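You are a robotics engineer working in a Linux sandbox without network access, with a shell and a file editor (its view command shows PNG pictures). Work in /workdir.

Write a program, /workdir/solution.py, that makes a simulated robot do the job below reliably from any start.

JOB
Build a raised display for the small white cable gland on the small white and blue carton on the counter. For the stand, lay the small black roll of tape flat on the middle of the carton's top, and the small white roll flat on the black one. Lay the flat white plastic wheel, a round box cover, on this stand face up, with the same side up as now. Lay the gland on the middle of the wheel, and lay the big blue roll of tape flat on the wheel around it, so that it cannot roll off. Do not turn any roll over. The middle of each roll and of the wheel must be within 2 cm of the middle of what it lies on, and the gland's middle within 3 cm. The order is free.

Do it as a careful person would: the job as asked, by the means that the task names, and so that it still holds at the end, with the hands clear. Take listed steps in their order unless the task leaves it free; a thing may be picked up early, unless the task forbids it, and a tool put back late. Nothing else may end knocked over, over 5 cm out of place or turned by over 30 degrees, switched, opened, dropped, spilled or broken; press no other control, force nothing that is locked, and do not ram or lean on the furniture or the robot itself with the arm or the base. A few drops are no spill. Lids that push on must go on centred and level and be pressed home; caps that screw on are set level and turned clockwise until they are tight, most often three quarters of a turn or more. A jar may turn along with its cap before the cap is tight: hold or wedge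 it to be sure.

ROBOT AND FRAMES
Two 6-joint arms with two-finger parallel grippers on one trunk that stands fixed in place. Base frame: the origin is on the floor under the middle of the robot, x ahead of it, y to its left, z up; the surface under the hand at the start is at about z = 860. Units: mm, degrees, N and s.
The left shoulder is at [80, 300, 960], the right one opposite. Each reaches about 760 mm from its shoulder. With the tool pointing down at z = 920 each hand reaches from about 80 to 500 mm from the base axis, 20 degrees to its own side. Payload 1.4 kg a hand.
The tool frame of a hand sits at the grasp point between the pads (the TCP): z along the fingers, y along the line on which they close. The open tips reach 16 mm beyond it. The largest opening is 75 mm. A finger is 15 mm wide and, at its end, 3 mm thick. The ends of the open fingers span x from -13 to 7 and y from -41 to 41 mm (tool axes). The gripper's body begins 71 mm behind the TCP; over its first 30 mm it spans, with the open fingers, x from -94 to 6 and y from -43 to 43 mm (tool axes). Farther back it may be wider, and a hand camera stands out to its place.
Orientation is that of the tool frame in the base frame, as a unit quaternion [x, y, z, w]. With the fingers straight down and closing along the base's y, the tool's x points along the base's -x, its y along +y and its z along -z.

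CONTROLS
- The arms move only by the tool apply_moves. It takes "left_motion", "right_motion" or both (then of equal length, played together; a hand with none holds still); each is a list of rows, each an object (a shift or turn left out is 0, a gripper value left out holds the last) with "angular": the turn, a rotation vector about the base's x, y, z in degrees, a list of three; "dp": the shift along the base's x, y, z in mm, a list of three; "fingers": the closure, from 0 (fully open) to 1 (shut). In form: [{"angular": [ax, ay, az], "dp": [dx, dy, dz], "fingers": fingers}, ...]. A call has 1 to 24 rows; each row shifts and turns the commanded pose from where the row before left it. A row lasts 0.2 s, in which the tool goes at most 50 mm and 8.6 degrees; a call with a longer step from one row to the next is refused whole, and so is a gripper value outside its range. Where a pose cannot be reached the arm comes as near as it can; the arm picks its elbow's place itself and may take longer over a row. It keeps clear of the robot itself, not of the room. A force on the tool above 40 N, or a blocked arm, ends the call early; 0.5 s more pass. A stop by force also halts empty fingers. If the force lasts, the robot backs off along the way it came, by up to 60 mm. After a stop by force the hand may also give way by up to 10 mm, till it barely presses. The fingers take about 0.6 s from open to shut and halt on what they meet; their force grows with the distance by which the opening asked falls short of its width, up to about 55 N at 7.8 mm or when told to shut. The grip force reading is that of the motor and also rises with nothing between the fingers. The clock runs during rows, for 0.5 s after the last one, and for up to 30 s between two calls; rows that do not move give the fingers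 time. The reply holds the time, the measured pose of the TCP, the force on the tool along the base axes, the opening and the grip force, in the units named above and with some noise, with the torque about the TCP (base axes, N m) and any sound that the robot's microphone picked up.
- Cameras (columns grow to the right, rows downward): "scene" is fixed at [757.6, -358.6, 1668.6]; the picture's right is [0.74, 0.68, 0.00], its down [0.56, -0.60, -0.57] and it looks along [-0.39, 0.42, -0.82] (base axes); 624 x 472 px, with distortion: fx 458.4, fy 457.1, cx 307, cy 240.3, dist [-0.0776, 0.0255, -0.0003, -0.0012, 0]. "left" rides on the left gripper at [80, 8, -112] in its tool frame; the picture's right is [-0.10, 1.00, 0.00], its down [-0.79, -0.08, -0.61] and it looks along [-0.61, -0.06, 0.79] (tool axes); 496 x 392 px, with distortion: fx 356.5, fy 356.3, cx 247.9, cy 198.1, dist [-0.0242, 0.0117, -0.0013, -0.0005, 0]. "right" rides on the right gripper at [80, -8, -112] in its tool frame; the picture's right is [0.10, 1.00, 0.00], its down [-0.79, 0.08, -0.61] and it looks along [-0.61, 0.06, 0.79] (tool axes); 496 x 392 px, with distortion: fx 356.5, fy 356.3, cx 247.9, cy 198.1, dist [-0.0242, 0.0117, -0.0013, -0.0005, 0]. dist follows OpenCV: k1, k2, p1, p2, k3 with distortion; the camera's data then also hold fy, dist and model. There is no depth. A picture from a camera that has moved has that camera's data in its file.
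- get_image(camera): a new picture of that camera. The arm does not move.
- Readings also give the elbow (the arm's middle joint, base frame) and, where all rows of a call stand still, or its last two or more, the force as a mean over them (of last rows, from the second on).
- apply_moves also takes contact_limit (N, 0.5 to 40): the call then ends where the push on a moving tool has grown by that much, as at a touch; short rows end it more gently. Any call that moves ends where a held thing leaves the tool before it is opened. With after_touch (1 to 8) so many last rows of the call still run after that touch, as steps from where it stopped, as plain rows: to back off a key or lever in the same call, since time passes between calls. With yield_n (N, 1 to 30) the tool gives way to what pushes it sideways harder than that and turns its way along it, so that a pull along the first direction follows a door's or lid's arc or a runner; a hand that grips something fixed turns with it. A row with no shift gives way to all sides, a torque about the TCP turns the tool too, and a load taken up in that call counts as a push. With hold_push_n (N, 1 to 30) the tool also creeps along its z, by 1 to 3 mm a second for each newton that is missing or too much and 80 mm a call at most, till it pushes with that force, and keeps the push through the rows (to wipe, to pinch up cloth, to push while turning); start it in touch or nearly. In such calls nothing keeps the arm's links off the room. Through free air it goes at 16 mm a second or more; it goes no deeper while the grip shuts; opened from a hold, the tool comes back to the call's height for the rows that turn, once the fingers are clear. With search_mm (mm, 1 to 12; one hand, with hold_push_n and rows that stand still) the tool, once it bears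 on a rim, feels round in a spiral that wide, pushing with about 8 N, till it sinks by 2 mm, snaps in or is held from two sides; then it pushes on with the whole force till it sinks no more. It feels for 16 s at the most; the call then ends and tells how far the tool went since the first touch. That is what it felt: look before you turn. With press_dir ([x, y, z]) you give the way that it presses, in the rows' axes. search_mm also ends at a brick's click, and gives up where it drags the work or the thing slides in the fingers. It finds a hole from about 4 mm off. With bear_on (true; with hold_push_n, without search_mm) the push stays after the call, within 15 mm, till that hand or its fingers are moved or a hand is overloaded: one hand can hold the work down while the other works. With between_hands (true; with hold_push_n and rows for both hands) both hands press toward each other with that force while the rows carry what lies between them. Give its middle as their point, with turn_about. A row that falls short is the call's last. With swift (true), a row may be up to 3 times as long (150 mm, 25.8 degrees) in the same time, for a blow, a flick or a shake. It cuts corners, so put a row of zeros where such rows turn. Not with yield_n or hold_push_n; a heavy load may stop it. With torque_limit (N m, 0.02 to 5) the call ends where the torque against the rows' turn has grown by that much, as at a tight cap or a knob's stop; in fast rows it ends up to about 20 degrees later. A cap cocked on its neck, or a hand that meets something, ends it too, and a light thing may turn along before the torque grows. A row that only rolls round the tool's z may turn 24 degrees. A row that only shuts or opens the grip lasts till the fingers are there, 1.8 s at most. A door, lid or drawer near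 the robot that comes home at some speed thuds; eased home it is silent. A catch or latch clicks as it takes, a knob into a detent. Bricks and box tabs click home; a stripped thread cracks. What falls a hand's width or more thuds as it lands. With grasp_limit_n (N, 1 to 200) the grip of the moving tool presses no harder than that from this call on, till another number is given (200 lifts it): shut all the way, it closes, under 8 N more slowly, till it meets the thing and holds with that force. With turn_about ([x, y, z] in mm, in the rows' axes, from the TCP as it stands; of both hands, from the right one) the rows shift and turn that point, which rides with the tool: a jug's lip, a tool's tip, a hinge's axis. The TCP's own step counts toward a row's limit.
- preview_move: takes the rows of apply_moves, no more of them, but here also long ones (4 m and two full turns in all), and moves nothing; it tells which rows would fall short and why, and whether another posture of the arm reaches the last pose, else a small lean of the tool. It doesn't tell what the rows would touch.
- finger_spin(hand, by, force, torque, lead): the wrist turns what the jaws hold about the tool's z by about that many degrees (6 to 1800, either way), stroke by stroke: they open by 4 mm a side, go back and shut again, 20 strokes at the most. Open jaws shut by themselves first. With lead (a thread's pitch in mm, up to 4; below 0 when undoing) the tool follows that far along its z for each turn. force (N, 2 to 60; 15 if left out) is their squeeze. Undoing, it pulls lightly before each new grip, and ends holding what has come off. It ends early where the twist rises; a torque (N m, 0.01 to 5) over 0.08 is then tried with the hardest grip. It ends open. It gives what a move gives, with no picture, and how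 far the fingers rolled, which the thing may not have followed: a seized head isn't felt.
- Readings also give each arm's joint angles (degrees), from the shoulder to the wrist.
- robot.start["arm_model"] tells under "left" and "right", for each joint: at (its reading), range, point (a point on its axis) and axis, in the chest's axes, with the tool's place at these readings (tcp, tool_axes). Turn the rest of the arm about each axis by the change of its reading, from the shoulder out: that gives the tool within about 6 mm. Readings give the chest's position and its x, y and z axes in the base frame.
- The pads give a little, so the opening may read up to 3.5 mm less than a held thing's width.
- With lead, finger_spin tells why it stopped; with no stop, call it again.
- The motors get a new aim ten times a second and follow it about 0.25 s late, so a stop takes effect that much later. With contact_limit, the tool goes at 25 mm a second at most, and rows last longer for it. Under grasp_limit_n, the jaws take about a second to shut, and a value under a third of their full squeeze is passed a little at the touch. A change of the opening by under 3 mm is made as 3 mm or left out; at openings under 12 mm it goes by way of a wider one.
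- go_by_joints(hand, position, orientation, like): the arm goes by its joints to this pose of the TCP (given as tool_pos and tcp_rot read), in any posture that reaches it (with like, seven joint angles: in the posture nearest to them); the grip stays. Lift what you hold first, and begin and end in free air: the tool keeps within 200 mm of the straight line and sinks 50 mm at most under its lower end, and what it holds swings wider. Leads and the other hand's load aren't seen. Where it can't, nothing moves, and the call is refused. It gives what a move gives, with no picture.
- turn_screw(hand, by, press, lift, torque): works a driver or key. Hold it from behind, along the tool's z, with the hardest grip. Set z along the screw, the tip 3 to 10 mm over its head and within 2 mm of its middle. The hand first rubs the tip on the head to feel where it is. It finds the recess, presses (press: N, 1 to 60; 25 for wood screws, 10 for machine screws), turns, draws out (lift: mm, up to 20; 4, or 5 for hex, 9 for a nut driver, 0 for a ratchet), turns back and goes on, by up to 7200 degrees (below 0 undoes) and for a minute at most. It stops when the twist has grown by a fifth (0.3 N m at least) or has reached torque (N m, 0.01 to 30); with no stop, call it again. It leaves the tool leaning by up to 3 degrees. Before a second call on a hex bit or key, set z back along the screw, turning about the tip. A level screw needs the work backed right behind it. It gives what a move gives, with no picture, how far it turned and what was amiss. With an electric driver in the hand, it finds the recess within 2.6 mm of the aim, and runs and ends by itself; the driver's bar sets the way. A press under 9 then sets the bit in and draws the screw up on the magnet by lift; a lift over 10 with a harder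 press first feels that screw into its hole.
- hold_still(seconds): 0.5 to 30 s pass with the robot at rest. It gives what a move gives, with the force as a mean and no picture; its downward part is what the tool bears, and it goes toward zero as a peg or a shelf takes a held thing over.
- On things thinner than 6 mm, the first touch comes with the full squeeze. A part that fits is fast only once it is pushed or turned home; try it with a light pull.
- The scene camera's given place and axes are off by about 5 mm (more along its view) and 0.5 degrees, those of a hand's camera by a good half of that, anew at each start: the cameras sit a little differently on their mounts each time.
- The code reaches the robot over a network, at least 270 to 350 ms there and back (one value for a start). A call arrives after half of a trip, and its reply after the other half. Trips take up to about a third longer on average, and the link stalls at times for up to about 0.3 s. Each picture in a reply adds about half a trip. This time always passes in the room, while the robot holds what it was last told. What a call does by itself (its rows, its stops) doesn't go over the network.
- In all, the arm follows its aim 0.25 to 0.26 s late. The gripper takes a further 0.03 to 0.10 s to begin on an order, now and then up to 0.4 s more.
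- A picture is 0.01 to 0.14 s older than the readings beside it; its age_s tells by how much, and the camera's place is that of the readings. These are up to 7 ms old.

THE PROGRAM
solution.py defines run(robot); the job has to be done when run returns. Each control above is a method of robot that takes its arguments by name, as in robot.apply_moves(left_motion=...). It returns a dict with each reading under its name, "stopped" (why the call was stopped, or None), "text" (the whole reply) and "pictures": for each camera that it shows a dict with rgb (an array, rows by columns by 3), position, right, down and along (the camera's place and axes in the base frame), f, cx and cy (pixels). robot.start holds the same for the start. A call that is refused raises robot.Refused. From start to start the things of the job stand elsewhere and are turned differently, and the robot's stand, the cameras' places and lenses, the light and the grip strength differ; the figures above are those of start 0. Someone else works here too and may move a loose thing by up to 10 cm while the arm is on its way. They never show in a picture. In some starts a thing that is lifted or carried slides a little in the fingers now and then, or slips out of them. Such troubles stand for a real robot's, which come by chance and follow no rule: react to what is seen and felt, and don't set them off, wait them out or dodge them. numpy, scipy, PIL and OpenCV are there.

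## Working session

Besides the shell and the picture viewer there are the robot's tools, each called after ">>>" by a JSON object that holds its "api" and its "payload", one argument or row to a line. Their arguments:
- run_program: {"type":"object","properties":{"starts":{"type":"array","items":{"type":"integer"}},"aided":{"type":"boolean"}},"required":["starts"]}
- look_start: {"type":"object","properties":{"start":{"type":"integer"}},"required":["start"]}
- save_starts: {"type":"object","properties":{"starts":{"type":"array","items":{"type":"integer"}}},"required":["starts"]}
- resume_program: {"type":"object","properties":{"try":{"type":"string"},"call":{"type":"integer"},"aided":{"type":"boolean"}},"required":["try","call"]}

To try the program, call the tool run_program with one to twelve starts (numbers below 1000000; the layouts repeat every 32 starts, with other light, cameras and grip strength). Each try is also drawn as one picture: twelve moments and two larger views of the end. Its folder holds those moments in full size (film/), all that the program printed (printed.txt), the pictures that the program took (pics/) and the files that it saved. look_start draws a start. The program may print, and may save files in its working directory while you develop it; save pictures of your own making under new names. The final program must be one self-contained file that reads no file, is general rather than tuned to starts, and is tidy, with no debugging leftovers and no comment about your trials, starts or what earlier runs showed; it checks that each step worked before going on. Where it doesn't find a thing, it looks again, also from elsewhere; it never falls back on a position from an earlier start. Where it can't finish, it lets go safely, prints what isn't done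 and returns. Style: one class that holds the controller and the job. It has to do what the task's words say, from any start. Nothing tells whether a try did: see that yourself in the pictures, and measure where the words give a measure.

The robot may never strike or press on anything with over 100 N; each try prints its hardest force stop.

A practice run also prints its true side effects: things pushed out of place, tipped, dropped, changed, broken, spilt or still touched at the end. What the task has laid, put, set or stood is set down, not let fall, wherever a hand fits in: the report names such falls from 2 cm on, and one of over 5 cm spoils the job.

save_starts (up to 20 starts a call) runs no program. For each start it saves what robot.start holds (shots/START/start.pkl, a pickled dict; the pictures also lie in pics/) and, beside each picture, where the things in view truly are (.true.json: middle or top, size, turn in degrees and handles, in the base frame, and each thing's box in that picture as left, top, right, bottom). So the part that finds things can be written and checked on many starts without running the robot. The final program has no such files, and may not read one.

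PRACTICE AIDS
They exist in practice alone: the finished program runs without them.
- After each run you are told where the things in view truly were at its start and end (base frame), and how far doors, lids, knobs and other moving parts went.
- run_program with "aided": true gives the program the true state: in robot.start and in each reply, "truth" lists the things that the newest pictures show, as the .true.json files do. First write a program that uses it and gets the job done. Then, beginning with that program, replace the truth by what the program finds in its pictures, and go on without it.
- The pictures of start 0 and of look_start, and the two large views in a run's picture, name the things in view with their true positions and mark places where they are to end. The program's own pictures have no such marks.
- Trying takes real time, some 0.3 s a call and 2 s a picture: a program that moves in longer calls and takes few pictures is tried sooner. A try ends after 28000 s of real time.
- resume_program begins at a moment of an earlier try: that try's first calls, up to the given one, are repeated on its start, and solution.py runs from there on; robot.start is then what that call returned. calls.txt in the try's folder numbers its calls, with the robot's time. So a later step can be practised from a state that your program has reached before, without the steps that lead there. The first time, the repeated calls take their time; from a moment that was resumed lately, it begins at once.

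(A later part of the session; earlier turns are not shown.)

```bash
cd /workdir; grep -v "preview:" runs/010_start2/printed.txt | head -125 | cut -c1-200
```

```text
  #0 c5 s ed+.98/1.0 bu+.86/1.0(-2,-3,1) bk+.90/1.0(-4,-2,1) ca+.43/1.0(-3,-2,-0) wt+.74/1.0(-4,-1,1) wh+.85/1.0(-4,-1,0) gl+.62/1.0(-5,-0,-1) 2.8s
   obst [([730, 77], [125, 8, 25]), ([852, 39], [46, 113, 46]), ([556, -395], [36, 76, 36])]
  #1 c7 l bu+.75/.8(-2,-3,0) bk+.82/1.0(-3,-2,0) ca+.61/.5(-3,-2,-0) wt+.82/1.0(-4,-0,1) gl+.51/1.0(-5,-0,-0) 0.6s
  #2 c9 l bu+.67/.7(-3,-3,0) bk+.83/1.0(-4,-1,0) ca+.79/.8(-3,-2,-0) wh+.75/.8(-5,-2,0) gl+.54/.4(-5,-0,-0) 0.5s
  #3 c11 l bu+.84/1.0(-2,-3,0) ca+.78/1.0(-3,-2,-0) wh+.78/.3(-5,-2,0) 0.3s
  #4 c13 l ed+.97/.4 bu+.81/.6(-3,-2,1) wh+.79/.8(-5,-2,0) 0.2s
  #5 c17 r bu+.83/1.0(-3,-2,1) ca+.79/.6(-3,-2,-0) 0.3s
  #6 c19 r bk+.82/1.0(-4,-1,0) ca+.80/.9(-3,-2,-0) wt+.65/.9(-4,-0,1) gl+.52/1.0(-5,-0,-0) 0.4s
  #7 c21 r bk+.87/.5(-4,-1,1) ca+.80/1.0(-3,-2,-0) wt+.70/.4(-4,-0,1) gl+.50/1.0(-5,-0,-0) 0.4s
  #8 c23 r ed+.97/.7 bu+.89/.2(-4,-3,1) bk+.77/.6(-4,-1,1) ca+.68/.7(-3,-1,-0) wt+.61/1.0(-4,-0,1) wh+.83/.8(-6,-2,0) 0.4s
PICK c25 t63 black roll left at [470.1  44.9 869.6] h-32 p45
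     settle z913 [1.1 0.2 5.2] n1 [-0.3  0.3  2.1 -0.2 -0.2  0.1] lead[-0.6 -0.5 -6.1]
  #9 c29 l bu+.62/.7(-4,-3,1) bk+.81/1.0(-4,-1,1) ca+.75/.7(-3,-1,-0) wh+.68/.4(-6,-2,0) 0.4s
     settle z895 [ 1.1 -0.6 -0.5] n0 [ 1.1 -0.6 -0.5 -0.  -0.1  0. ] lead[-1.7  0.1 -5.7]
     settle z878 [ 0.2 -0.4  1. ] n0 [ 0.2 -0.4  1.   0.3  0.2 -0.1] lead[-1.9  0.6 -6.6]
     gap 60.9 grip [ 3.4  0.  10.4]
     settle z969 [-3.2  0.9  2.4] n1 [-0.4 -0.1  0.1  0.2  0.2 -0.3] lead[ 2.7 -0.5 -1.8]
  #10 c36 l bu+.78/.5(-4,-3,0) bk+.76/1.0(-3,-2,-0) ca+.77/.6(-3,-1,-0) 0.4s
  #11 c37 s ed+.80/.8 bu+.84/.6(-3,-3,0) bk+.72/.3(-3,-2,-0) ca+.64/.8(-3,-1,-0) wt+.73/1.0(-4,-0,1) gl+.76/1.0(-5,0,-0) 0.3s
     load 60.9 [-1.2 -1.2  0.4  0.2 -0.3 -0.2] sd [0.6 0.5 1.  1.7 0.3 1.7]
     settle z949 [-0.5  0.  -3.9] n5 [-0.5 -0.1  0.4 -0.  -0.1  0.1] lead[ 2.7  0.4 15.2]
  #12 c44 l bu+.78/.4(-3,-3,0) bk+.75/1.0(-2,-2,-0) ca+.67/.7(-3,-1,-0) 0.4s
     load 60.9 [-1.5 -0.9  0.5  0.2 -0.5 -0.2] sd [0.7 0.5 1.  2.  0.3 2. ]
     settle z944 [0.3 0.5 5.3] n4 [-0.2  0.1  1.8 -0.  -0.3  0. ] lead[ 2.2 -0.6  0.3]
     settle z938 [ 0.7 -0.3  6. ] n2 [ 0.1  0.2  0.2 -0.1 -0.5  0. ] lead[ 2.2 -0.8 -5.8]
RELEASE c52 black roll at [578.   22.7 929.1] h-28 p45
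  #13 c56 l bu+.76/.5(-3,-3,1) bk+.76/.9(-3,-2,0) 0.3s
  #14 c59 s ed+.98/1.0 bu+.85/1.0(-3,-3,1) bk+.86/1.0(-3,-2,0) ca+.64/1.0(-3,-1,-0) wt+.73/1.0(-4,-0,1) wh+.87/1.0(-6,-2,0) gl+.76/1.0(-5,0,-0) 0.3s
   obst [([730, 77], [125, 8, 25]), ([852, 40], [46, 112, 46]), ([553, -395], [37, 75, 37])]
PICK c59 t122 white roll left at [451.1 186.9 869.6] h-16 p45
     settle z913 [0.9 0.9 3.5] n1 [ 1.   0.4  1.5 -0.1  0.   0.1] lead[-1.8 -1.2 -4.2]
  #15 c62 l bu+.55/.4(-3,-3,1) ca+.81/.6(-3,-1,-0) wt+.77/1.0(-4,-0,1) gl+.46/.9(-5,-0,-0) 0.5s
     settle z895 [-0.3 -0.2  0.1] n0 [-0.3 -0.2  0.1  0.2 -0.  -0.1] lead[-1.5 -1.1 -4.2]
     settle z878 [ 0.5 -0.2  1. ] n0 [ 0.5 -0.2  1.   0.1 -0.2 -0. ] lead[-2.1 -1.  -5.2]
     gap 60.9 grip [ 2.7  0.  10.1]
     settle z987 [-0.7  1.2  3.5] n2 [ 0.1 -0.2 -0.1  0.1 -0.   0. ] lead[ 1.1 -2.3 -6.6]
  #16 c70 l bu+.77/.5(-3,-3,1) bk+.78/1.0(-3,-2,0) ca+.79/.3(-3,-2,-0) wt+.71/1.0(-3,-1,0) 0.5s
  #17 c71 s ed+.82/.7 bu+.84/.6(-3,-3,1) bk+.77/.5(-3,-2,0) ca+.62/.8(-3,-2,-0) wt-.46/.3 gl+.77/1.0(-5,-0,-0) 0.3s
     load 60.9 [ 0.3 -0.7  0.7  0.3  1.  -0.3] sd [0.6 0.5 1.  1.8 0.3 1.7]
     settle z969 [  1.9  -0.9 -10.5] n2 [-1.   0.1  0.8  0.2  0.2 -0.1] lead[ 1.2 -1.3 13.7]
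  #18 c75 l bu+.80/.5(-3,-3,1) bk+.73/.7(-3,-2,0) ca+.75/.5(-3,-2,-0) wt+.72/1.0(-4,-2,0) 0.5s
     load 60.9 [ 0.1 -0.9  0.8  0.2  0.8 -0.2] sd [0.7 0.4 1.  2.  0.3 2. ]
     settle z964 [ 1.1 -0.4  4.3] n2 [ 0.1 -0.1  1.4 -0.3 -0.   0.1] lead[-0.  -0.7  7.3]
     settle z958 [-0.8  0.1  1.1] n0 [-0.8  0.1  1.1 -0.1  0.2  0.1] lead[ 0.8 -0.9  6.3]
RELEASE c79 white roll at [577.2  23.3 949. ] h-28 p44
  #19 c83 l bu+.79/.5(-3,-3,1) wt+.85/.8(-3,-1,0) 0.2s
  #20 c86 s ed+.98/1.0 bu+.85/1.0(-3,-3,1) bk+.55/.5(-3,-2,0) ca+.63/.9(-3,-1,-0) wt+.63/1.0(-3,-2,0) wh+.86/1.0(-6,-2,0) gl+.76/1.0(-5,0,-0) 0.3s
   obst [([730, 77], [125, 8, 25]), ([852, 40], [46, 112, 46]), ([555, -395], [36, 77, 36])]
   pinch (np.float64(6.717149241638133), 'right') inset 21
   pinch (np.float64(6.68123618226501), 'right') inset 21
   pinch (np.float64(6.75175547380212), 'right') inset 21
PULL c89 ('right', 0, 80) inset 79 edge [335.2   0.  860. ] -0.077267833496967
     settle z912 [-0.4  0.3  3.8] n1 [-0.5  0.8  0.4  0.1  0.3  0. ] lead[ 0.8 -1.  -3.3]
  #21 c92 r bu+.80/.6(-3,-2,1) wh+.93/.4(-5,-2,0) 0.3s
     settle z886 [ 1.6 -0.3 -0.1] n0 [ 1.6 -0.3 -0.1  0.1 -0.3 -0.1] lead[-0.9 -0.7 -3.3]
     settle z877 [0.8 0.2 4.4] n6 [ 0.6  0.2  3.9  0.  -0.7 -0.1] lead[ -1.5  -0.8 -14. ]
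  #22 c106 r bu+.67/.4(-3,-2,1) wh+.94/.6(-7,-2,1) 0.3s
  #23 c110 r bu+.75/.3(-3,-2,0) wh+.94/.6(-7,-2,1) 0.2s
  #24 c113 r bu+.75/.3(-3,-2,0) wh+.94/.6(-6,-2,1) 0.2s
  #25 c116 r bu+.69/.3(-3,-2,0) wh+.94/.6(-6,-2,0) 0.2s
  #26 c119 r bu+.71/.3(-3,-2,0) wh+.95/.6(-7,-2,0) 0.2s
  #27 c122 r bu+.69/.3(-3,-2,0) wh+.94/.6(-7,-1,1) 0.2s
  #28 c125 r bu+.69/.3(-3,-2,0) wh+.94/.6(-7,-1,0) 0.2s
  #29 c128 r bu+.67/.3(-3,-2,0) wh+.95/.6(-7,-1,0) 0.2s
  #30 c131 r bu+.64/.3(-3,-2,0) wh+.94/.6(-6,-2,0) 0.2s
  #31 c134 r bu+.75/.3(-3,-2,0) wh+.95/.6(-7,-1,0) 0.2s
  #32 c137 r bu+.66/.7(-3,-2,0) wh+.94/.4(-5,-3,0) 0.2s
  #33 c140 s ed+.98/.9 bu+.83/1.0(-3,-2,0) bk+.53/.5(-3,-2,0) ca+.62/.9(-3,-2,-0) wt+.60/1.0(-2,-2,0) wh+.85/1.0(-5,-2,0) gl+.76/1.0(-5,-0,-0) 0.3s
   obst [([730, 77], [125, 8, 25]), ([853, 40], [46, 112, 46]), ([555, -395], [37, 77, 37])]
   pinch (np.float64(6.724208407264651), 'right') inset 21
   pinch (np.float64(6.7062075302926605), 'right') inset 21
   pinch (np.float64(6.7418702257109615), 'right') inset 21
PULL c143 ('right', 0, 80) inset 51 edge [335.4   0.  860. ] -0.04130456475726222
     settle z912 [-1.8  0.2  4.4] n1 [-0.5  0.3 -0.7  0.1  0.3  0.1] lead[ 2.  -0.7 -2.5]
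  #34 c146 r bu+.71/.5(-3,-2,0) wh+.93/.5(-5,-2,0) 0.2s
     settle z886 [2.3 0.5 2.7] n1 [ 1.  -0.5  0.2  0.  -0.1 -0.1] lead[-0.8 -0.7 -4.9]
     settle z877 [0.5 0.2 4.2] n6 [ 0.6  0.   4.  -0.1 -0.4 -0.1] lead[ -1.4  -0.7 -14. ]
  #35 c159 r bu+.70/.4(-3,-2,0) wh+.95/.5(-7,-2,1) 0.2s
  #36 c162 r bu+.72/.2(-3,-2,0) wh+.94/.5(-6,-2,1) 0.2s
  #37 c165 r bu+.69/.3(-3,-2,0) wh+.94/.5(-6,-2,1) 0.2s
  #38 c168 r bu+.72/.3(-3,-2,0) wh+.94/.5(-6,-2,1) 0.2s
  #39 c171 r bu+.72/.3(-3,-2,0) wh+.95/.5(-7,-2,0) 0.2s
  #40 c174 r bu+.69/.3(-3,-2,0) wh+.95/.5(-6,-2,1) 0.2s
  #41 c177 r bu+.71/.3(-3,-2,0) wh+.94/.5(-6,-2,0) 0.2s
  #42 c180 r bu+.62/.3(-3,-2,0) wh+.95/.5(-6,-2,0) 0.2s
  #43 c183 r bu+.64/.3(-3,-2,0) wh+.95/.5(-6,-2,1) 0.2s
  #44 c186 r bu+.74/.2(-3,-2,0) wh+.94/.5(-6,-2,0) 0.2s
  #45 c189 r bu+.74/.7(-3,-3,0) wh+.91/.4(-5,-2,0) 0.3s
  #46 c192 s ed+.98/.9 bu+.83/1.0(-3,-3,0) bk-.48/.5 ca+.61/.9(-3,-2,-0) wt+.61/1.0(-3,-2,0) wh+.85/1.0(-5,-2,0) gl+.76/1.0(-5,-0,-0) 0.3s
   obst [([730, 77], [125, 8, 25]), ([852, 40], [46, 112, 46]), ([555, -394], [37, 77, 37])]
   pinch (np.float64(6.724454185606738), 'right') inset 21
   pinch (np.float64(6.706556922291261), 'right') inset 21
   pinch (np.float64(6.742016087204981), 'right') inset 21
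PULL c195 ('right', 0, 80) inset 51 edge [335.3   0.  860. ] -0.04037567191672414
     settle z912 [-2.5 -1.1  4.4] n1 [ 0.6 -0.3  2.3  0.2 -0.4  0. ] lead[ 1.3  1.1 -5.6]
  #47 c198 r bu+.72/.6(-3,-3,0) wh+.93/.4(-5,-2,0) 0.2s
     settle z886 [2.4 0.3 3.2] n3 [-0.4 -0.5 -1.4 -0.2  0.2 -0.2] lead[ 1.2  1.2 -1.2]
     settle z877 [3.1 0.8 5.3] n6 [ 3.1  1.1  4.5  0.2 -0.7 -0.3] lead[ -2.    0.2 -14.8]
  #48 c213 r bu+.64/.4(-3,-2,0) wh+.93/.5(-7,-2,1) 0.2s
  #49 c216 r bu+.68/.3(-3,-2,0) wh+.94/.5(-6,-3,1) 0.2s
  #50 c219 r bu+.70/.3(-3,-2,0) wh+.95/.5(-6,-3,1) 0.2s
  #51 c222 r bu+.64/.3(-3,-2,0) wh+.94/.5(-6,-3,1) 0.2s
  #52 c225 r bu+.70/.3(-3,-2,0) wh+.95/.5(-7,-3,1) 0.2s
  #53 c228 r bu+.68/.3(-3,-2,0) wh+.95/.5(-7,-3,1) 0.3s
  #54 c231 r bu+.67/.3(-3,-2,0) wh+.95/.5(-7,-3,1) 0.3s
  #55 c234 r bu+.67/.3(-3,-2,0) wh+.95/.5(-7,-3,1) 0.2s
  #56 c237 r bu+.67/.3(-3,-2,0) wh+.95/.5(-7,-3,1) 0.2s
  #57 c240 r bu+.66/.3(-3,-2,0) wh+.94/.5(-7,-3,1) 0.3s
  #58 c243 r bu+.82/.7(-3,-3,0) wh+.88/.4(-5,-2,0) 0.2s
  #59 c246 s ed+.98/.9 bu+.85/1.0(-3,-3,0) bk-.52/.5 ca+.63/.9(-3,-2,-0) wt+.61/1.0(-3,-2,0) wh+.84/1.0(-5,-2,0) gl+.76/1.0(-5,-0,-0) 0.3s
   obst [([730, 76], [124, 8, 25]), ([852, 40], [46, 112, 46]), ([554, -394], [37, 76, 37])]
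   pinch (np.float64(6.724890933627772), 'right') inset 21
   pinch (np.float64(6.707027793895898), 'right') inset 21
   pinch (np.float64(6.742419696378816), 'right') inset 21
PULL c249 ('right', 0, 80) inset 51 edge [335.3   0.  860. ] -0.03418543509282073
     settle z912 [-3.7 -1.9  4.7] n1 [-1.3 -0.8  0.3 -0.   0.1  0.2] lead[ 4.2  2.1 -3.6]
  #60 c252 r bu+.72/.5(-3,-3,0) wh+.94/.5(-5,-2,0) 0.2s
     settle z886 [3.9 2.2 2.8] n3 [-1.3 -0.5 -3.7 -0.3  0.3  0.1] lead[ 1.3 -0.6  2. ]
     settle z877 [-1.  -0.9  5.1] n6 [-0.9 -1.4  4.4 -0.1 -0.4 -0.1] lead[  2.2   0.9 -14.3]
  #61 c266 r bu+.64/.3(-3,-3,0) wh+.95/.5(-7,-1,1) 0.2s
  #62 c269 r bu+.73/.2(-3,-3,0) wh+.95/.5(-7,-2,1) 0.2s
  #63 c272 r bu+.71/.2(-3,-3,0) wh+.94/.5(-7,-2,1) 0.2s
  #64 c275 r bu+.73/.3(-3,-3,0) wh+.94/.5(-7,-2,1) 0.2s
  #65 c278 r bu+.70/.2(-3,-3,0) wh+.94/.5(-6,-2,0) 0.2s
  #66 c281 r bu+.73/.3(-3,-3,0) wh+.94/.5(-7,-2,1) 0.2s
```

```bash
cd /workdir; ls; ls dev runs; cat dev/mk.sh; cat dev/a_geo.py
```

```text
dev
pics
runs
shots
solution.py
start0
viz
dev:
a_geo.py
b_see.py
c_act.py
core.py
crops.py
d_job.py
e1.py
e2.py
e3.py
e4.py
e5.py
e6.py
fing.py
kin0.py
l1.py
l2.py
l3.py
l4.py
l5.py
l6.py
lib0.py
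mk.sh
mont.py
proj0.py
showpics.py
summ.py
t1.py
t2.py
t3.py
t4.py
vis0.py
z_dbg.py

runs:
003_start0
004_start10
004_start2
005_start2
006_start2
007_start2
008_start2
009_start2
010_start2
#!/bin/sh
cd /workdir; cat dev/a_geo.py dev/b_see.py dev/c_act.py dev/d_job.py > dev/core.py
if [ "$1" = clean ]; then cp dev/core.py solution.py; else cat dev/core.py dev/z_dbg.py > solution.py; fi
python -c "import ast;ast.parse(open('/workdir/solution.py').read())" && wc -l solution.py
"""Builds a raised display on the carton: black roll, white roll, wheel, blue roll and cable gland.

The things are found by fitting their known shapes to the edges in the pictures. One Kalman filter holds their
poses together with the errors of the cameras and of the arms, so every picture also calibrates the robot.
Units are mm, degrees and N; poses are 4 x 4 matrices in the base frame.
"""
from itertools import product
from types import SimpleNamespace as Record

import cv2
import numpy as np
from numpy.linalg import inv, norm
from scipy.spatial.transform import Rotation

COUNTER = 860.0
UP = np.array([0.0, 0.0, 1.0])
SIDE = {'left': 1, 'right': -1}

CARTON, BLACK, WHITE, WHEEL = 'carton', 'black roll', 'white roll', 'wheel'
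BLUE, GLAND, EDGE = 'blue roll', 'gland', "counter's edge"
BASE_OF = {BLACK: CARTON, WHITE: BLACK, WHEEL: WHITE, BLUE: WHEEL, GLAND: WHEEL}
SEARCH_ORDER = (EDGE, BLUE, BLACK, CARTON, WHITE, WHEEL, GLAND)
SHAPE = {
    CARTON: Record(radius=65.0, half=30.0, colour='pale', box=np.array([55.0, 35.0, 30.0]), band=19.0),
    BLACK: Record(radius=31.0, half=9.5, colour='dark', bore=17.0, core=20.0),
    WHITE: Record(radius=31.0, half=9.5, colour='pale', bore=17.0, core=20.0),
    WHEEL: Record(radius=58.0, half=3.5, colour='pale', bore=0.0, core=0.0),
    BLUE: Record(radius=56.0, half=12.5, colour='blue', bore=38.0, core=41.0),
    GLAND: Record(radius=30.0, half=9.0, colour='pale', bore=3.5),
    EDGE: Record(radius=0.0, half=0.0, colour='pale'),
}
# The gland's cylinders along its own x: radius, from, to.
GLAND_PARTS = ((7.8, -30.0, -16.5), (8.2, -13.0, 15.0), (9.9, 15.0, 30.0))
# Straight stretches of a finger's outline in the tool frame, with y counted from the pad.
FINGER_LINES = (((-42, 0, -35), (-14, 0, 2)), ((6, 7.5, -8), (4, 2.8, 13)), ((7, 8.5, -12), (8, 21, -42)))
GOOD_FIT = 0.42

# How each thing is held: the opening on the way to it, the squeeze, the openings that tell that it is held,
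# how much wider the fingers go to release it and how far it may lean as it is set down.
OPEN = 75.0
GRIP = {
    BLACK: Record(opening=OPEN, force=30.0, held=(52.0, 66.0), release=OPEN, lean=12),
    WHITE: Record(opening=OPEN, force=30.0, held=(52.0, 66.0), release=OPEN, lean=12),
    WHEEL: Record(opening=56.0, force=25.0, held=(2.5, 16.0), release=32.0, lean=0),
    BLUE: Record(opening=46.0, force=40.0, held=(12.0, 32.0), release=20.0, lean=3),
    GLAND: Record(opening=40.0, force=25.0, held=(10.0, 23.0), release=12.0, lean=18),
}
HOVER = 35.0
DETOUR = 9.0
LEAD_LIMITS = (-12, -12, -10, -3, -3, -3), (12, 12, 20, 3, 3, 3)
WHEEL_INSET = 21.0
PARK = np.array([-45.0, -5.0, 100.0, 65.0, 90.0, 0.0])

# The hand's shape for clearance checks: points on a finger (y counted from the pad) and balls (x, y, z, radius).
FINGER_POINTS = np.array([(x, y, z) for x, thick, z in (
    (3, 2.5, 16), (-6, 2.5, 15), (7, 4, 9), (-13, 4, 4), (7, 6, 0), (8, 7.5, -8), (8, 10, -15), (8, 13, -22),
    (8, 16, -30), (8, 20, -39), (8, 24, -48), (8, 24, -62), (-25, 8, -12), (-50, 20, -45)) for y in (0, thick)])
HAND_BALLS = np.array([(x, y, z, 0.0) for x, y, z in product((6, -44, -94), (-43, 0, 43), (-71, -101))]
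                      + [(-44, 0, -125, 34), (20, 0, -122, 7), (50, 5, -118, 7), (82, 8, -114, 14)])
TRUNK = ('box', np.array([[1, 0, 0, -60], [0, 1, 0, 0], [0, 0, 1, -840], [0, 0, 0, 1.0]]), (130.0, 420.0, 30.0))

JOINT_LOW = np.array([-140, -80, 24, -86, 8, -114])
JOINT_HIGH = np.array([160, 110, 168, 86, 172, 114])
UPPER_ARM, FOREARM, WRIST, ELBOW_BEND = 264.0, 252.25, 74.0, 13.76
WRIST_TO_TCP = np.array([44.0, 0.0, 166.3])

# Spread of each arm's errors: joint zeros, tool shift, sag, base shift, link lengths, base tilt, camera mount
# and the play that changes as the arm moves.
PLAY = np.array([1.2, 1.2, 1.2, 0.25, 0.25, 0.25])
ARM_SPREAD = np.r_[[2.0] * 6, [3.0] * 3, 0.1, 0.15, 0.5, 6.0, 4.0, 3.0, 2.0, 2.0, 0.5, 0.5, [3.0] * 3, [0.3] * 3, PLAY]
SCENE_SPREAD = np.array([7.0, 7.0, 9.0, 0.6, 0.6, 0.6])

# The plan view of the counter in which things are searched.
CELL = 2.0
PLAN_X, PLAN_Y = np.meshgrid(np.arange(230.0, 900.0, CELL), np.arange(-560.0, 560.0, CELL))


def turn(x=0.0, y=0.0, z=0.0):
    return cv2.Rodrigues(np.radians([x, y, z]))[0]


def frame(position, axes=np.eye(3)):
    pose = np.eye(4)
    pose[:3, :3], pose[:3, 3] = axes, position
    return pose


def nudge(pose, step):
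    """Shifts a pose by step[:3] and turns it about its own origin by step[3:]."""
    return frame(pose[:3, 3] + step[:3], turn(*step[3:]) @ pose[:3, :3])


def shifted(pose, shift):
    return frame(pose[:3, 3] + shift, pose[:3, :3])


def apart(pose, origin):
    """The step that nudges origin into pose."""
    twist = cv2.Rodrigues(pose[:3, :3] @ origin[:3, :3].T)[0].ravel()
    return np.r_[pose[:3, 3] - origin[:3, 3], np.degrees(twist)]


def carry(pose, points):
    return points @ pose[:3, :3].T + pose[:3, 3]


def bearing(vector):
    return np.degrees(np.arctan2(vector[1], vector[0]))


def towards(heading):
    return turn(z=heading)[:, 0]


def attitude(heading, pitch, roll=0.0):
    """Tool axes for fingers that point along heading and pitch degrees below the level."""
    return turn(z=heading) @ turn(y=90.0 + pitch) @ turn(z=roll)


def shoulder(arm):
    return np.array([60.0, 300.0 * SIDE[arm], 960.0])


def links(arm, joints):
    """The shoulder, the elbow, the wrist's two joints and the tool pose at these joint angles."""
    swing = turn(z=-SIDE[arm] * joints[0])
    root = shoulder(arm) + 20.0 * swing[:, 0]
    elbow = root + UPPER_ARM * swing @ turn(y=joints[1])[:, 2]
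    knuckle = elbow + FOREARM * swing @ turn(y=joints[1] + joints[2] - ELBOW_BEND)[:, 2]
    axes = swing @ turn(y=joints[1] + joints[2] + joints[3])
    wrist = knuckle + WRIST * axes[:, 2]
    axes = axes @ turn(x=-SIDE[arm] * (joints[4] - 90.0)) @ turn(z=-SIDE[arm] * joints[5])
    return root, elbow, knuckle, wrist, frame(wrist + axes @ WRIST_TO_TCP, axes)


def joints_for(arm, pose):
    """Joint angles for a tool pose; the elbow is straight where the pose is too far."""
    wrist = pose[:3, 3] - pose[:3, :3] @ WRIST_TO_TCP - shoulder(arm)
    swing = bearing(wrist)
    axes = turn(z=-swing) @ pose[:3, :3]
    dip = (np.degrees(np.arctan2(axes[0, 2], axes[2, 2])) + 45.0) % 360.0 - 45.0
    yaw, roll = -np.degrees(np.arcsin(np.clip(axes[1, 2], -1, 1))), np.degrees(np.arctan2(axes[1, 0], axes[1, 1]))
    out = norm(wrist[:2]) - 20.0 - WRIST * np.sin(np.radians(dip))
    high = wrist[2] - WRIST * np.cos(np.radians(dip))
    bend = np.arccos(np.clip((out ** 2 + high ** 2 - UPPER_ARM ** 2 - FOREARM ** 2) / (2 * UPPER_ARM * FOREARM), -1, 1))
    lean = np.degrees(np.arctan2(out, high) - np.arctan2(FOREARM * np.sin(bend), UPPER_ARM + FOREARM * np.cos(bend)))
    elbow = np.degrees(bend) + ELBOW_BEND
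    return np.array([-SIDE[arm] * swing, lean, elbow, dip - lean - elbow, 90.0 - SIDE[arm] * yaw, -SIDE[arm] * roll])


def joint_room(joints):
    return min((joints - JOINT_LOW).min(), (JOINT_HIGH - joints).min())


def true_pose(arm, reading, error):
    """Where the tool really is when it is read at this pose, given the arm's errors."""
    joints = joints_for(arm, reading)
    *points, tool = links(arm, joints)
    root, elbow, knuckle = (norm((point - shoulder(arm))[:2]) / 100.0 for point in points[:3])
    hand = norm((carry(tool, np.array([-40.0, 0.0, -100.0])) - shoulder(arm))[:2]) / 100.0
    forearm_load = 0.5 * (knuckle - elbow)
    load = np.array([1.4 * (hand - root) + 2.0 * (elbow - root) + forearm_load,
                     1.4 * (hand - elbow) + forearm_load, 0.8 * (hand - knuckle)])
    root, elbow, knuckle, _, pose = links(arm, joints + error[:6] + np.r_[0.0, error[9:12] * load, 0.0, 0.0])
    pose = shifted(pose, pose[:3, :3] @ error[6:9] + error[12:15] + reading[:3, 3] - tool[:3, 3]
                   + error[15] * (elbow - root) / UPPER_ARM + error[16] * (knuckle - elbow) / FOREARM)
    tilt = turn(error[17], error[18])
    return nudge(frame(shoulder(arm) - tilt @ shoulder(arm), tilt) @ pose, error[25:31])


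def distance(points, solids):
    """Signed distance from each point to the nearest solid; a solid is (kind, inverse pose, size)."""
    nearest = np.full(points.shape[:-1], 1e3)
    for kind, into, size in solids:
        x, y, z = np.moveaxis(carry(into, points), -1, 0)
        if kind == 'box':
            beyond = [abs(x) - size[0], abs(y) - size[1], abs(z) - size[2]]
        elif kind == 'tube':
            radial = np.hypot(x, y)
            beyond = [np.maximum(radial - size[0], size[1] - radial if size[1] else -1e3), abs(z) - size[2]]
        else:
            out = abs(y) - size / 2
            beyond = [np.maximum(-out, out - np.maximum(5.5 - 0.2 * z, 3.5 - 0.42 * z)),
                      np.maximum(x - 8.0, 0.8 * (0.75 * z - 16.0 - x)), abs(z + 27.5) - 43.5]
        beyond = np.array(beyond)
        nearest = np.minimum(nearest, norm(np.maximum(beyond, 0), axis=0) + np.minimum(beyond.max(0), 0))
    return nearest


def solid_of(name, pose, filled=False):
    shape = SHAPE[name]
    if name == CARTON:
        return 'box', inv(pose), shape.box
    if name == EDGE:
        return 'box', inv(pose @ frame([400.0, 0.0, -400.0])), (400.0, 2000.0, 400.0)
    if name == GLAND:
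        return 'tube', inv(pose @ frame([0, 0, 0], turn(y=90.0))), (shape.half, 0.0, shape.radius)
    return 'tube', inv(pose), (shape.radius, 0.0 if filled else shape.bore, shape.half)


def rod(start, end, radius):
    axis = (end - start) / norm(end - start)
    axes = turn(z=bearing(axis)) @ turn(y=np.degrees(np.arccos(axis[2])))
    return 'tube', inv(frame((start + end) / 2, axes)), (radius, 0.0, norm(end - start) / 2 + radius / 2)


def circle(radius, height, count):
    angle = np.arange(count) * 2 * np.pi / count
    return np.c_[radius * np.cos(angle), radius * np.sin(angle), np.full(count, height)]


def line_curve(start, end, spacing, weight=1.0):
    start, end = np.array(start, float), np.array(end, float)
    count = int(np.clip(norm(end - start) / spacing, 2, 60))
    return np.linspace(start, end, count + 2)[1:-1], np.tile((end - start) / norm(end - start), (count, 1)), weight


def rim_curve(radius, height, eye, spacing, part='all', weight=1.0):
    """A circle round z, or the part of it whose outside faces the eye ('near') or doesn't ('far')."""
    points = circle(radius, height, int(np.clip(2 * np.pi * radius / spacing, 12, 120)))
    near = points[:, :2] @ eye[:2] > radius ** 2
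    points = points[{'all': near | ~near, 'near': near, 'far': ~near}[part]]
    return points, np.cross(UP, points) / radius, weight


def flank_curves(radius, low, high, eye, spacing):
    """The two lines on which a cylinder round z turns away from the eye."""
    if norm(eye[:2]) < 1.05 * radius:
        return []
    spread = np.degrees(np.arccos(radius / norm(eye[:2])))
    feet = [radius * towards(bearing(eye) + side * spread) for side in (-1, 1)]
    sparse = spacing * norm(eye) / norm(eye[:2])
    return [line_curve(foot + low * UP, foot + high * UP, sparse) for foot in feet if high - low > 2 * sparse]


def outline(name, eye, spacing):
    """The curves (points, tangents, weight) that a thing shows to an eye, and points on its plain faces."""
    shape = SHAPE[name]
    if name == EDGE:
        return [line_curve([0, y, -2], [0, y + 200, -2], spacing) for y in range(-400, 400, 200)], \
            np.linspace([15.0, -400.0, 0.0], [15.0, 400.0, 0.0], 60)
    if name == CARTON:
        curves = []
        for axis, first, second in product(range(3), (-1, 1), (-1, 1)):
            side = np.roll([0, first, second], axis)
            if (side * eye > shape.box).any():
                middle, along = side * shape.box, np.eye(3)[axis] * shape.box
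                curves.append(line_curve(middle - along, middle + along, spacing, 0.3 if side[2] < 0 else 1.0))
        if abs(eye[1]) > shape.box[1]:
            y = np.sign(eye[1]) * shape.box[1]
            curves.append(line_curve([-shape.box[0], y, shape.band], [shape.box[0], y, shape.band], spacing))
        return curves, np.array([[x, y, 30.0] for x, y in product(range(-48, 49, 12), (-28, -20, 20, 28))])
    if name == GLAND:
        lying = turn(y=90.0)
        eye = eye @ lying
        curves = [curve for part in GLAND_PARTS for curve in flank_curves(*part, eye, spacing)]
        for radius, end in ((GLAND_PARTS[0][0], -shape.radius), (GLAND_PARTS[-1][0], shape.radius)):
            faced = eye[2] / end > 1
            curves.append(rim_curve(radius, end, eye, spacing, 'far' if faced else 'near'))
            if faced and abs(eye[2]) > 0.7 * norm(eye):
                curves.append(rim_curve(shape.bore if end < 0 else radius - 2.0, end, eye, spacing))
        faces = np.linspace([0.0, 0.0, -24.0], [0.0, 0.0, 24.0], 12) + shape.half * towards(bearing(eye))
        return [(points @ lying.T, along @ lying.T, weight) for points, along, weight in curves], faces @ lying.T
    curves = flank_curves(shape.radius, -shape.half, shape.half, eye, spacing)
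    faces = [rim_curve(shape.radius, 0.0, eye, 10.0, 'near')[0]] if shape.bore else [np.zeros((0, 3))]
    for end in (-shape.half, shape.half):
        curves.append(rim_curve(shape.radius, end, eye, spacing, 'near', 0.5))
        if eye[2] / end > 1:
            curves.append(rim_curve(shape.radius, end, eye, spacing, 'far'))
            if shape.bore and abs(eye[2] - end) > 0.12 * norm(eye):
                curves += [rim_curve(radius, end, eye, spacing, weight=0.5) for radius in (shape.bore, shape.core)]
            faces += [circle(shape.core + part * (shape.radius - shape.core), end, 16) for part in (0.35, 0.7)]
    return curves, np.vstack(faces)


def project(view, points):
    """Pixels of points that are given in the camera's frame."""
    depth = np.maximum(points[..., 2], 1.0)
    x, y = np.clip(points[..., 0] / depth, -1.5, 1.5), np.clip(points[..., 1] / depth, -1.5, 1.5)
    k1, k2, p1, p2, k3 = view.dist
    r2 = x * x + y * y
    gain = 1 + r2 * (k1 + r2 * (k2 + r2 * k3))
    return np.stack([x * gain + 2 * p1 * x * y + p2 * (r2 + 2 * x * x),
                     y * gain + 2 * p2 * x * y + p1 * (r2 + 2 * y * y)], -1) * view.focal + view.centre


def inside(view, pixels):
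    return ((pixels > 2) & (pixels < view.size - 3)).all(-1)


def sample(image, pixels, method=cv2.INTER_LINEAR):
    grid = pixels.reshape(len(pixels), -1, 2).astype(np.float32)
    return cv2.remap(image, grid, None, method).reshape(pixels.shape[:-1] + image.shape[2:])


def edge_tensor(channels, valid):
    """Per pixel: the edge energy in units of the noise, and its parts along the doubled angle of the edge's normal."""
    dx, dy = (cv2.Sobel(channels, -1, *order) for order in ((1, 0), (0, 1)))
    noise = np.median((dx * dx + dy * dy)[valid], axis=0) + 1e-6
    xx, xy, yy = ((part / noise).sum(-1) for part in (dx * dx, dx * dy, dy * dy))
    return np.dstack([xx + yy, xx - yy, 2 * xy]).astype(np.float32)


def edge_field(tensor, knee=20.0):
    """The edges' direction with their strength saturated at one."""
    return tensor[..., 1:] / (tensor[..., :1] + knee)


def doubled(normals):
    return np.stack([normals[..., 0] ** 2 - normals[..., 1] ** 2, 2 * normals[..., 0] * normals[..., 1]], -1)


def make_view(camera, picture):
    rgb = cv2.GaussianBlur(picture['rgb'].astype(np.float32), (0, 0), 0.7) + 4.0
    light = rgb.mean(-1)
    tint = np.log(rgb[..., 2] / np.sqrt(rgb[..., 0] * rgb[..., 1]))
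    lit = light > np.percentile(light, 55)
    usual = np.percentile(light, 75)
    tint = cv2.GaussianBlur(tint - np.median(tint[lit]), (0, 0), 0.6)
    channels = np.dstack([np.sqrt(light), tint * np.minimum(light / usual, 1.0)]).astype(np.float32)
    blue, dark = tint > 0.45, light < 0.48 * usual
    colours = {'blue': blue, 'dark': dark & ~blue, 'pale': (light > 0.36 * usual) & (abs(tint) < 0.3)}
    tensor = edge_tensor(channels, lit)
    axes = Rotation.from_matrix(np.transpose([picture['right'], picture['down'], picture['along']])).as_matrix()
    return Record(camera=camera, given=frame(picture['position'], axes), size=np.array(light.shape[::-1]),
                  focal=np.array([picture['f'], picture.get('fy', picture['f'])]), dist=picture.get('dist', [0] * 5),
                  centre=np.array([picture['cx'], picture['cy']]), channels=channels, tensor=tensor,
                  field=edge_field(tensor), colours={name: mask.astype(np.float32) for name, mask in colours.items()})


def curve_pixels(view, model, pose):
    """The model's pixels, the normals there and how a nudge of the pose moves the pixels."""
    points = carry(pose, model.points)
    pixels = project(view, points)
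    by_shift = np.stack([project(view, points + 0.1 * axis) - pixels for axis in np.eye(3)], -1) / 0.1
    by_turn = np.radians(np.cross((points - pose[:3, 3])[:, None], by_shift))
    along = np.einsum('nij,nj->ni', by_shift, model.tangents @ pose[:3, :3].T)
    normals = along[:, ::-1] * [-1, 1] / (norm(along, axis=1, keepdims=True) + 1e-9)
    return pixels, normals, np.concatenate([by_shift, by_turn], -1)


def nearest_edges(view, pixels, normals, span):
    """For each pixel the way along its normal to a near and strong edge, and how clear that edge is."""
    ways = np.arange(-span - 0.5, span + 0.6, 0.5)
    tensor = sample(view.tensor, pixels[:, None] + ways[:, None] * normals[:, None], cv2.INTER_CUBIC)
    aligned = (tensor[..., 1:] * doubled(normals)[:, None]).sum(-1)
    strength = np.sqrt(np.maximum(tensor[..., 0] + aligned, 0))
    clear = np.clip(aligned / (abs(tensor[..., 0]) + 12.0), 0, 1)[:, 1:-1]
    before, at, after = strength[:, :-2], strength[:, 1:-1], strength[:, 2:]
    clear = clear * ((at > before) & (at >= after))
    best = np.arange(len(pixels)), (clear * at ** 0.3 * np.exp(-0.5 * (ways[1:-1] / span) ** 2)).argmax(1)
    bend = np.minimum(before[best] - 2 * at[best] + after[best], -1e-6)
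    return ways[1:-1][best[1]] + np.clip(0.25 * (before[best] - after[best]) / bend, -0.5, 0.5), clear[best]


def likely_steps(view, model, pose, cover):
    """Tries a grid of steps within the pose's uncertainty; gives the best few and the grid's pitch in pixels."""
    pixels, normals, motion = curve_pixels(view, model, pose)
    root = np.linalg.cholesky(cover)
    _, sizes, modes = np.linalg.svd(np.einsum('ni,nij->nj', normals, motion) @ root, full_matrices=False)
    sizes = sizes / np.sqrt(len(pixels))
    pitch = 1.2
    while np.prod(2 * np.floor(3.3 * sizes / pitch) + 1) > 12000:
        pitch *= 1.1
    axes = [np.arange(-(3.3 * size // pitch), 3.3 * size // pitch + 1) * pitch / max(size, 1e-6) for size in sizes]
    grid = np.stack(np.meshgrid(*axes), -1).reshape(-1, 6)
    grid = grid[norm(grid, axis=1) < 3.8]
    steps = grid @ modes @ root.T
    some = slice(None, None, len(pixels) // 100 + 1)
    field = cv2.GaussianBlur(view.field, (0, 0), 0.6 * pitch)
    found = sample(field, pixels[some] + np.einsum('nij,kj->kni', motion[some], steps, optimize=True))
    scores = (found * doubled(normals[some])).sum(-1) @ model.weights[some] * np.exp(-0.01 * (grid ** 2).sum(1))
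    best = []
    while len(best) < 4 and np.isfinite(scores.max()):
        best.append(scores.argmax())
        scores[norm((grid - grid[best[-1]]) * sizes, axis=1) < 2.1 * pitch] = -np.inf
    return steps[best], pitch


def align(view, model, pose, step, mean, cover, spans):
    """Refines the step that lays the model on the picture's edges; gives it, its information and the edges' support."""
    blur = np.hypot(0.35, 0.25 * view.focal[0] / max(norm(pose[:3, 3]), 80.0))
    members = np.eye(model.curves.max() + 1)[model.curves]
    prior = np.diag(np.r_[np.zeros(6), np.full(members.shape[1], blur ** -2)])
    prior[:6, :6] = inv(cover)
    for span in spans:
        pixels, normals, motion = curve_pixels(view, model, nudge(pose, step))
        ways, clear = nearest_edges(view, pixels, normals, span + blur)
        rows = np.c_[np.einsum('ni,nij->nj', normals, motion), members]
        change, spread = np.zeros(len(prior)), max(0.35 * span, blur, 0.7)
        for _ in range(4):
            trust = clear * model.weights / (spread ** 2 * (1 + ((ways - rows @ change) / (1.5 * spread)) ** 2) ** 2)
            information = rows.T @ (rows * trust[:, None])
            change = np.linalg.solve(information + prior, rows.T @ (trust * ways) + prior[:, :6] @ (mean - step))
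        step = step + change[:6]
    agree = clear * np.exp(-((ways - rows[:, :6] @ change[:6]) / (1.0 + 1.5 * blur)) ** 2)
    coupling = information[:6, 6:]
    information = information[:6, :6] - coupling @ np.linalg.solve((information + prior)[6:, 6:], coupling.T)
    return step, information, agree @ model.weights / model.weights.sum()
```

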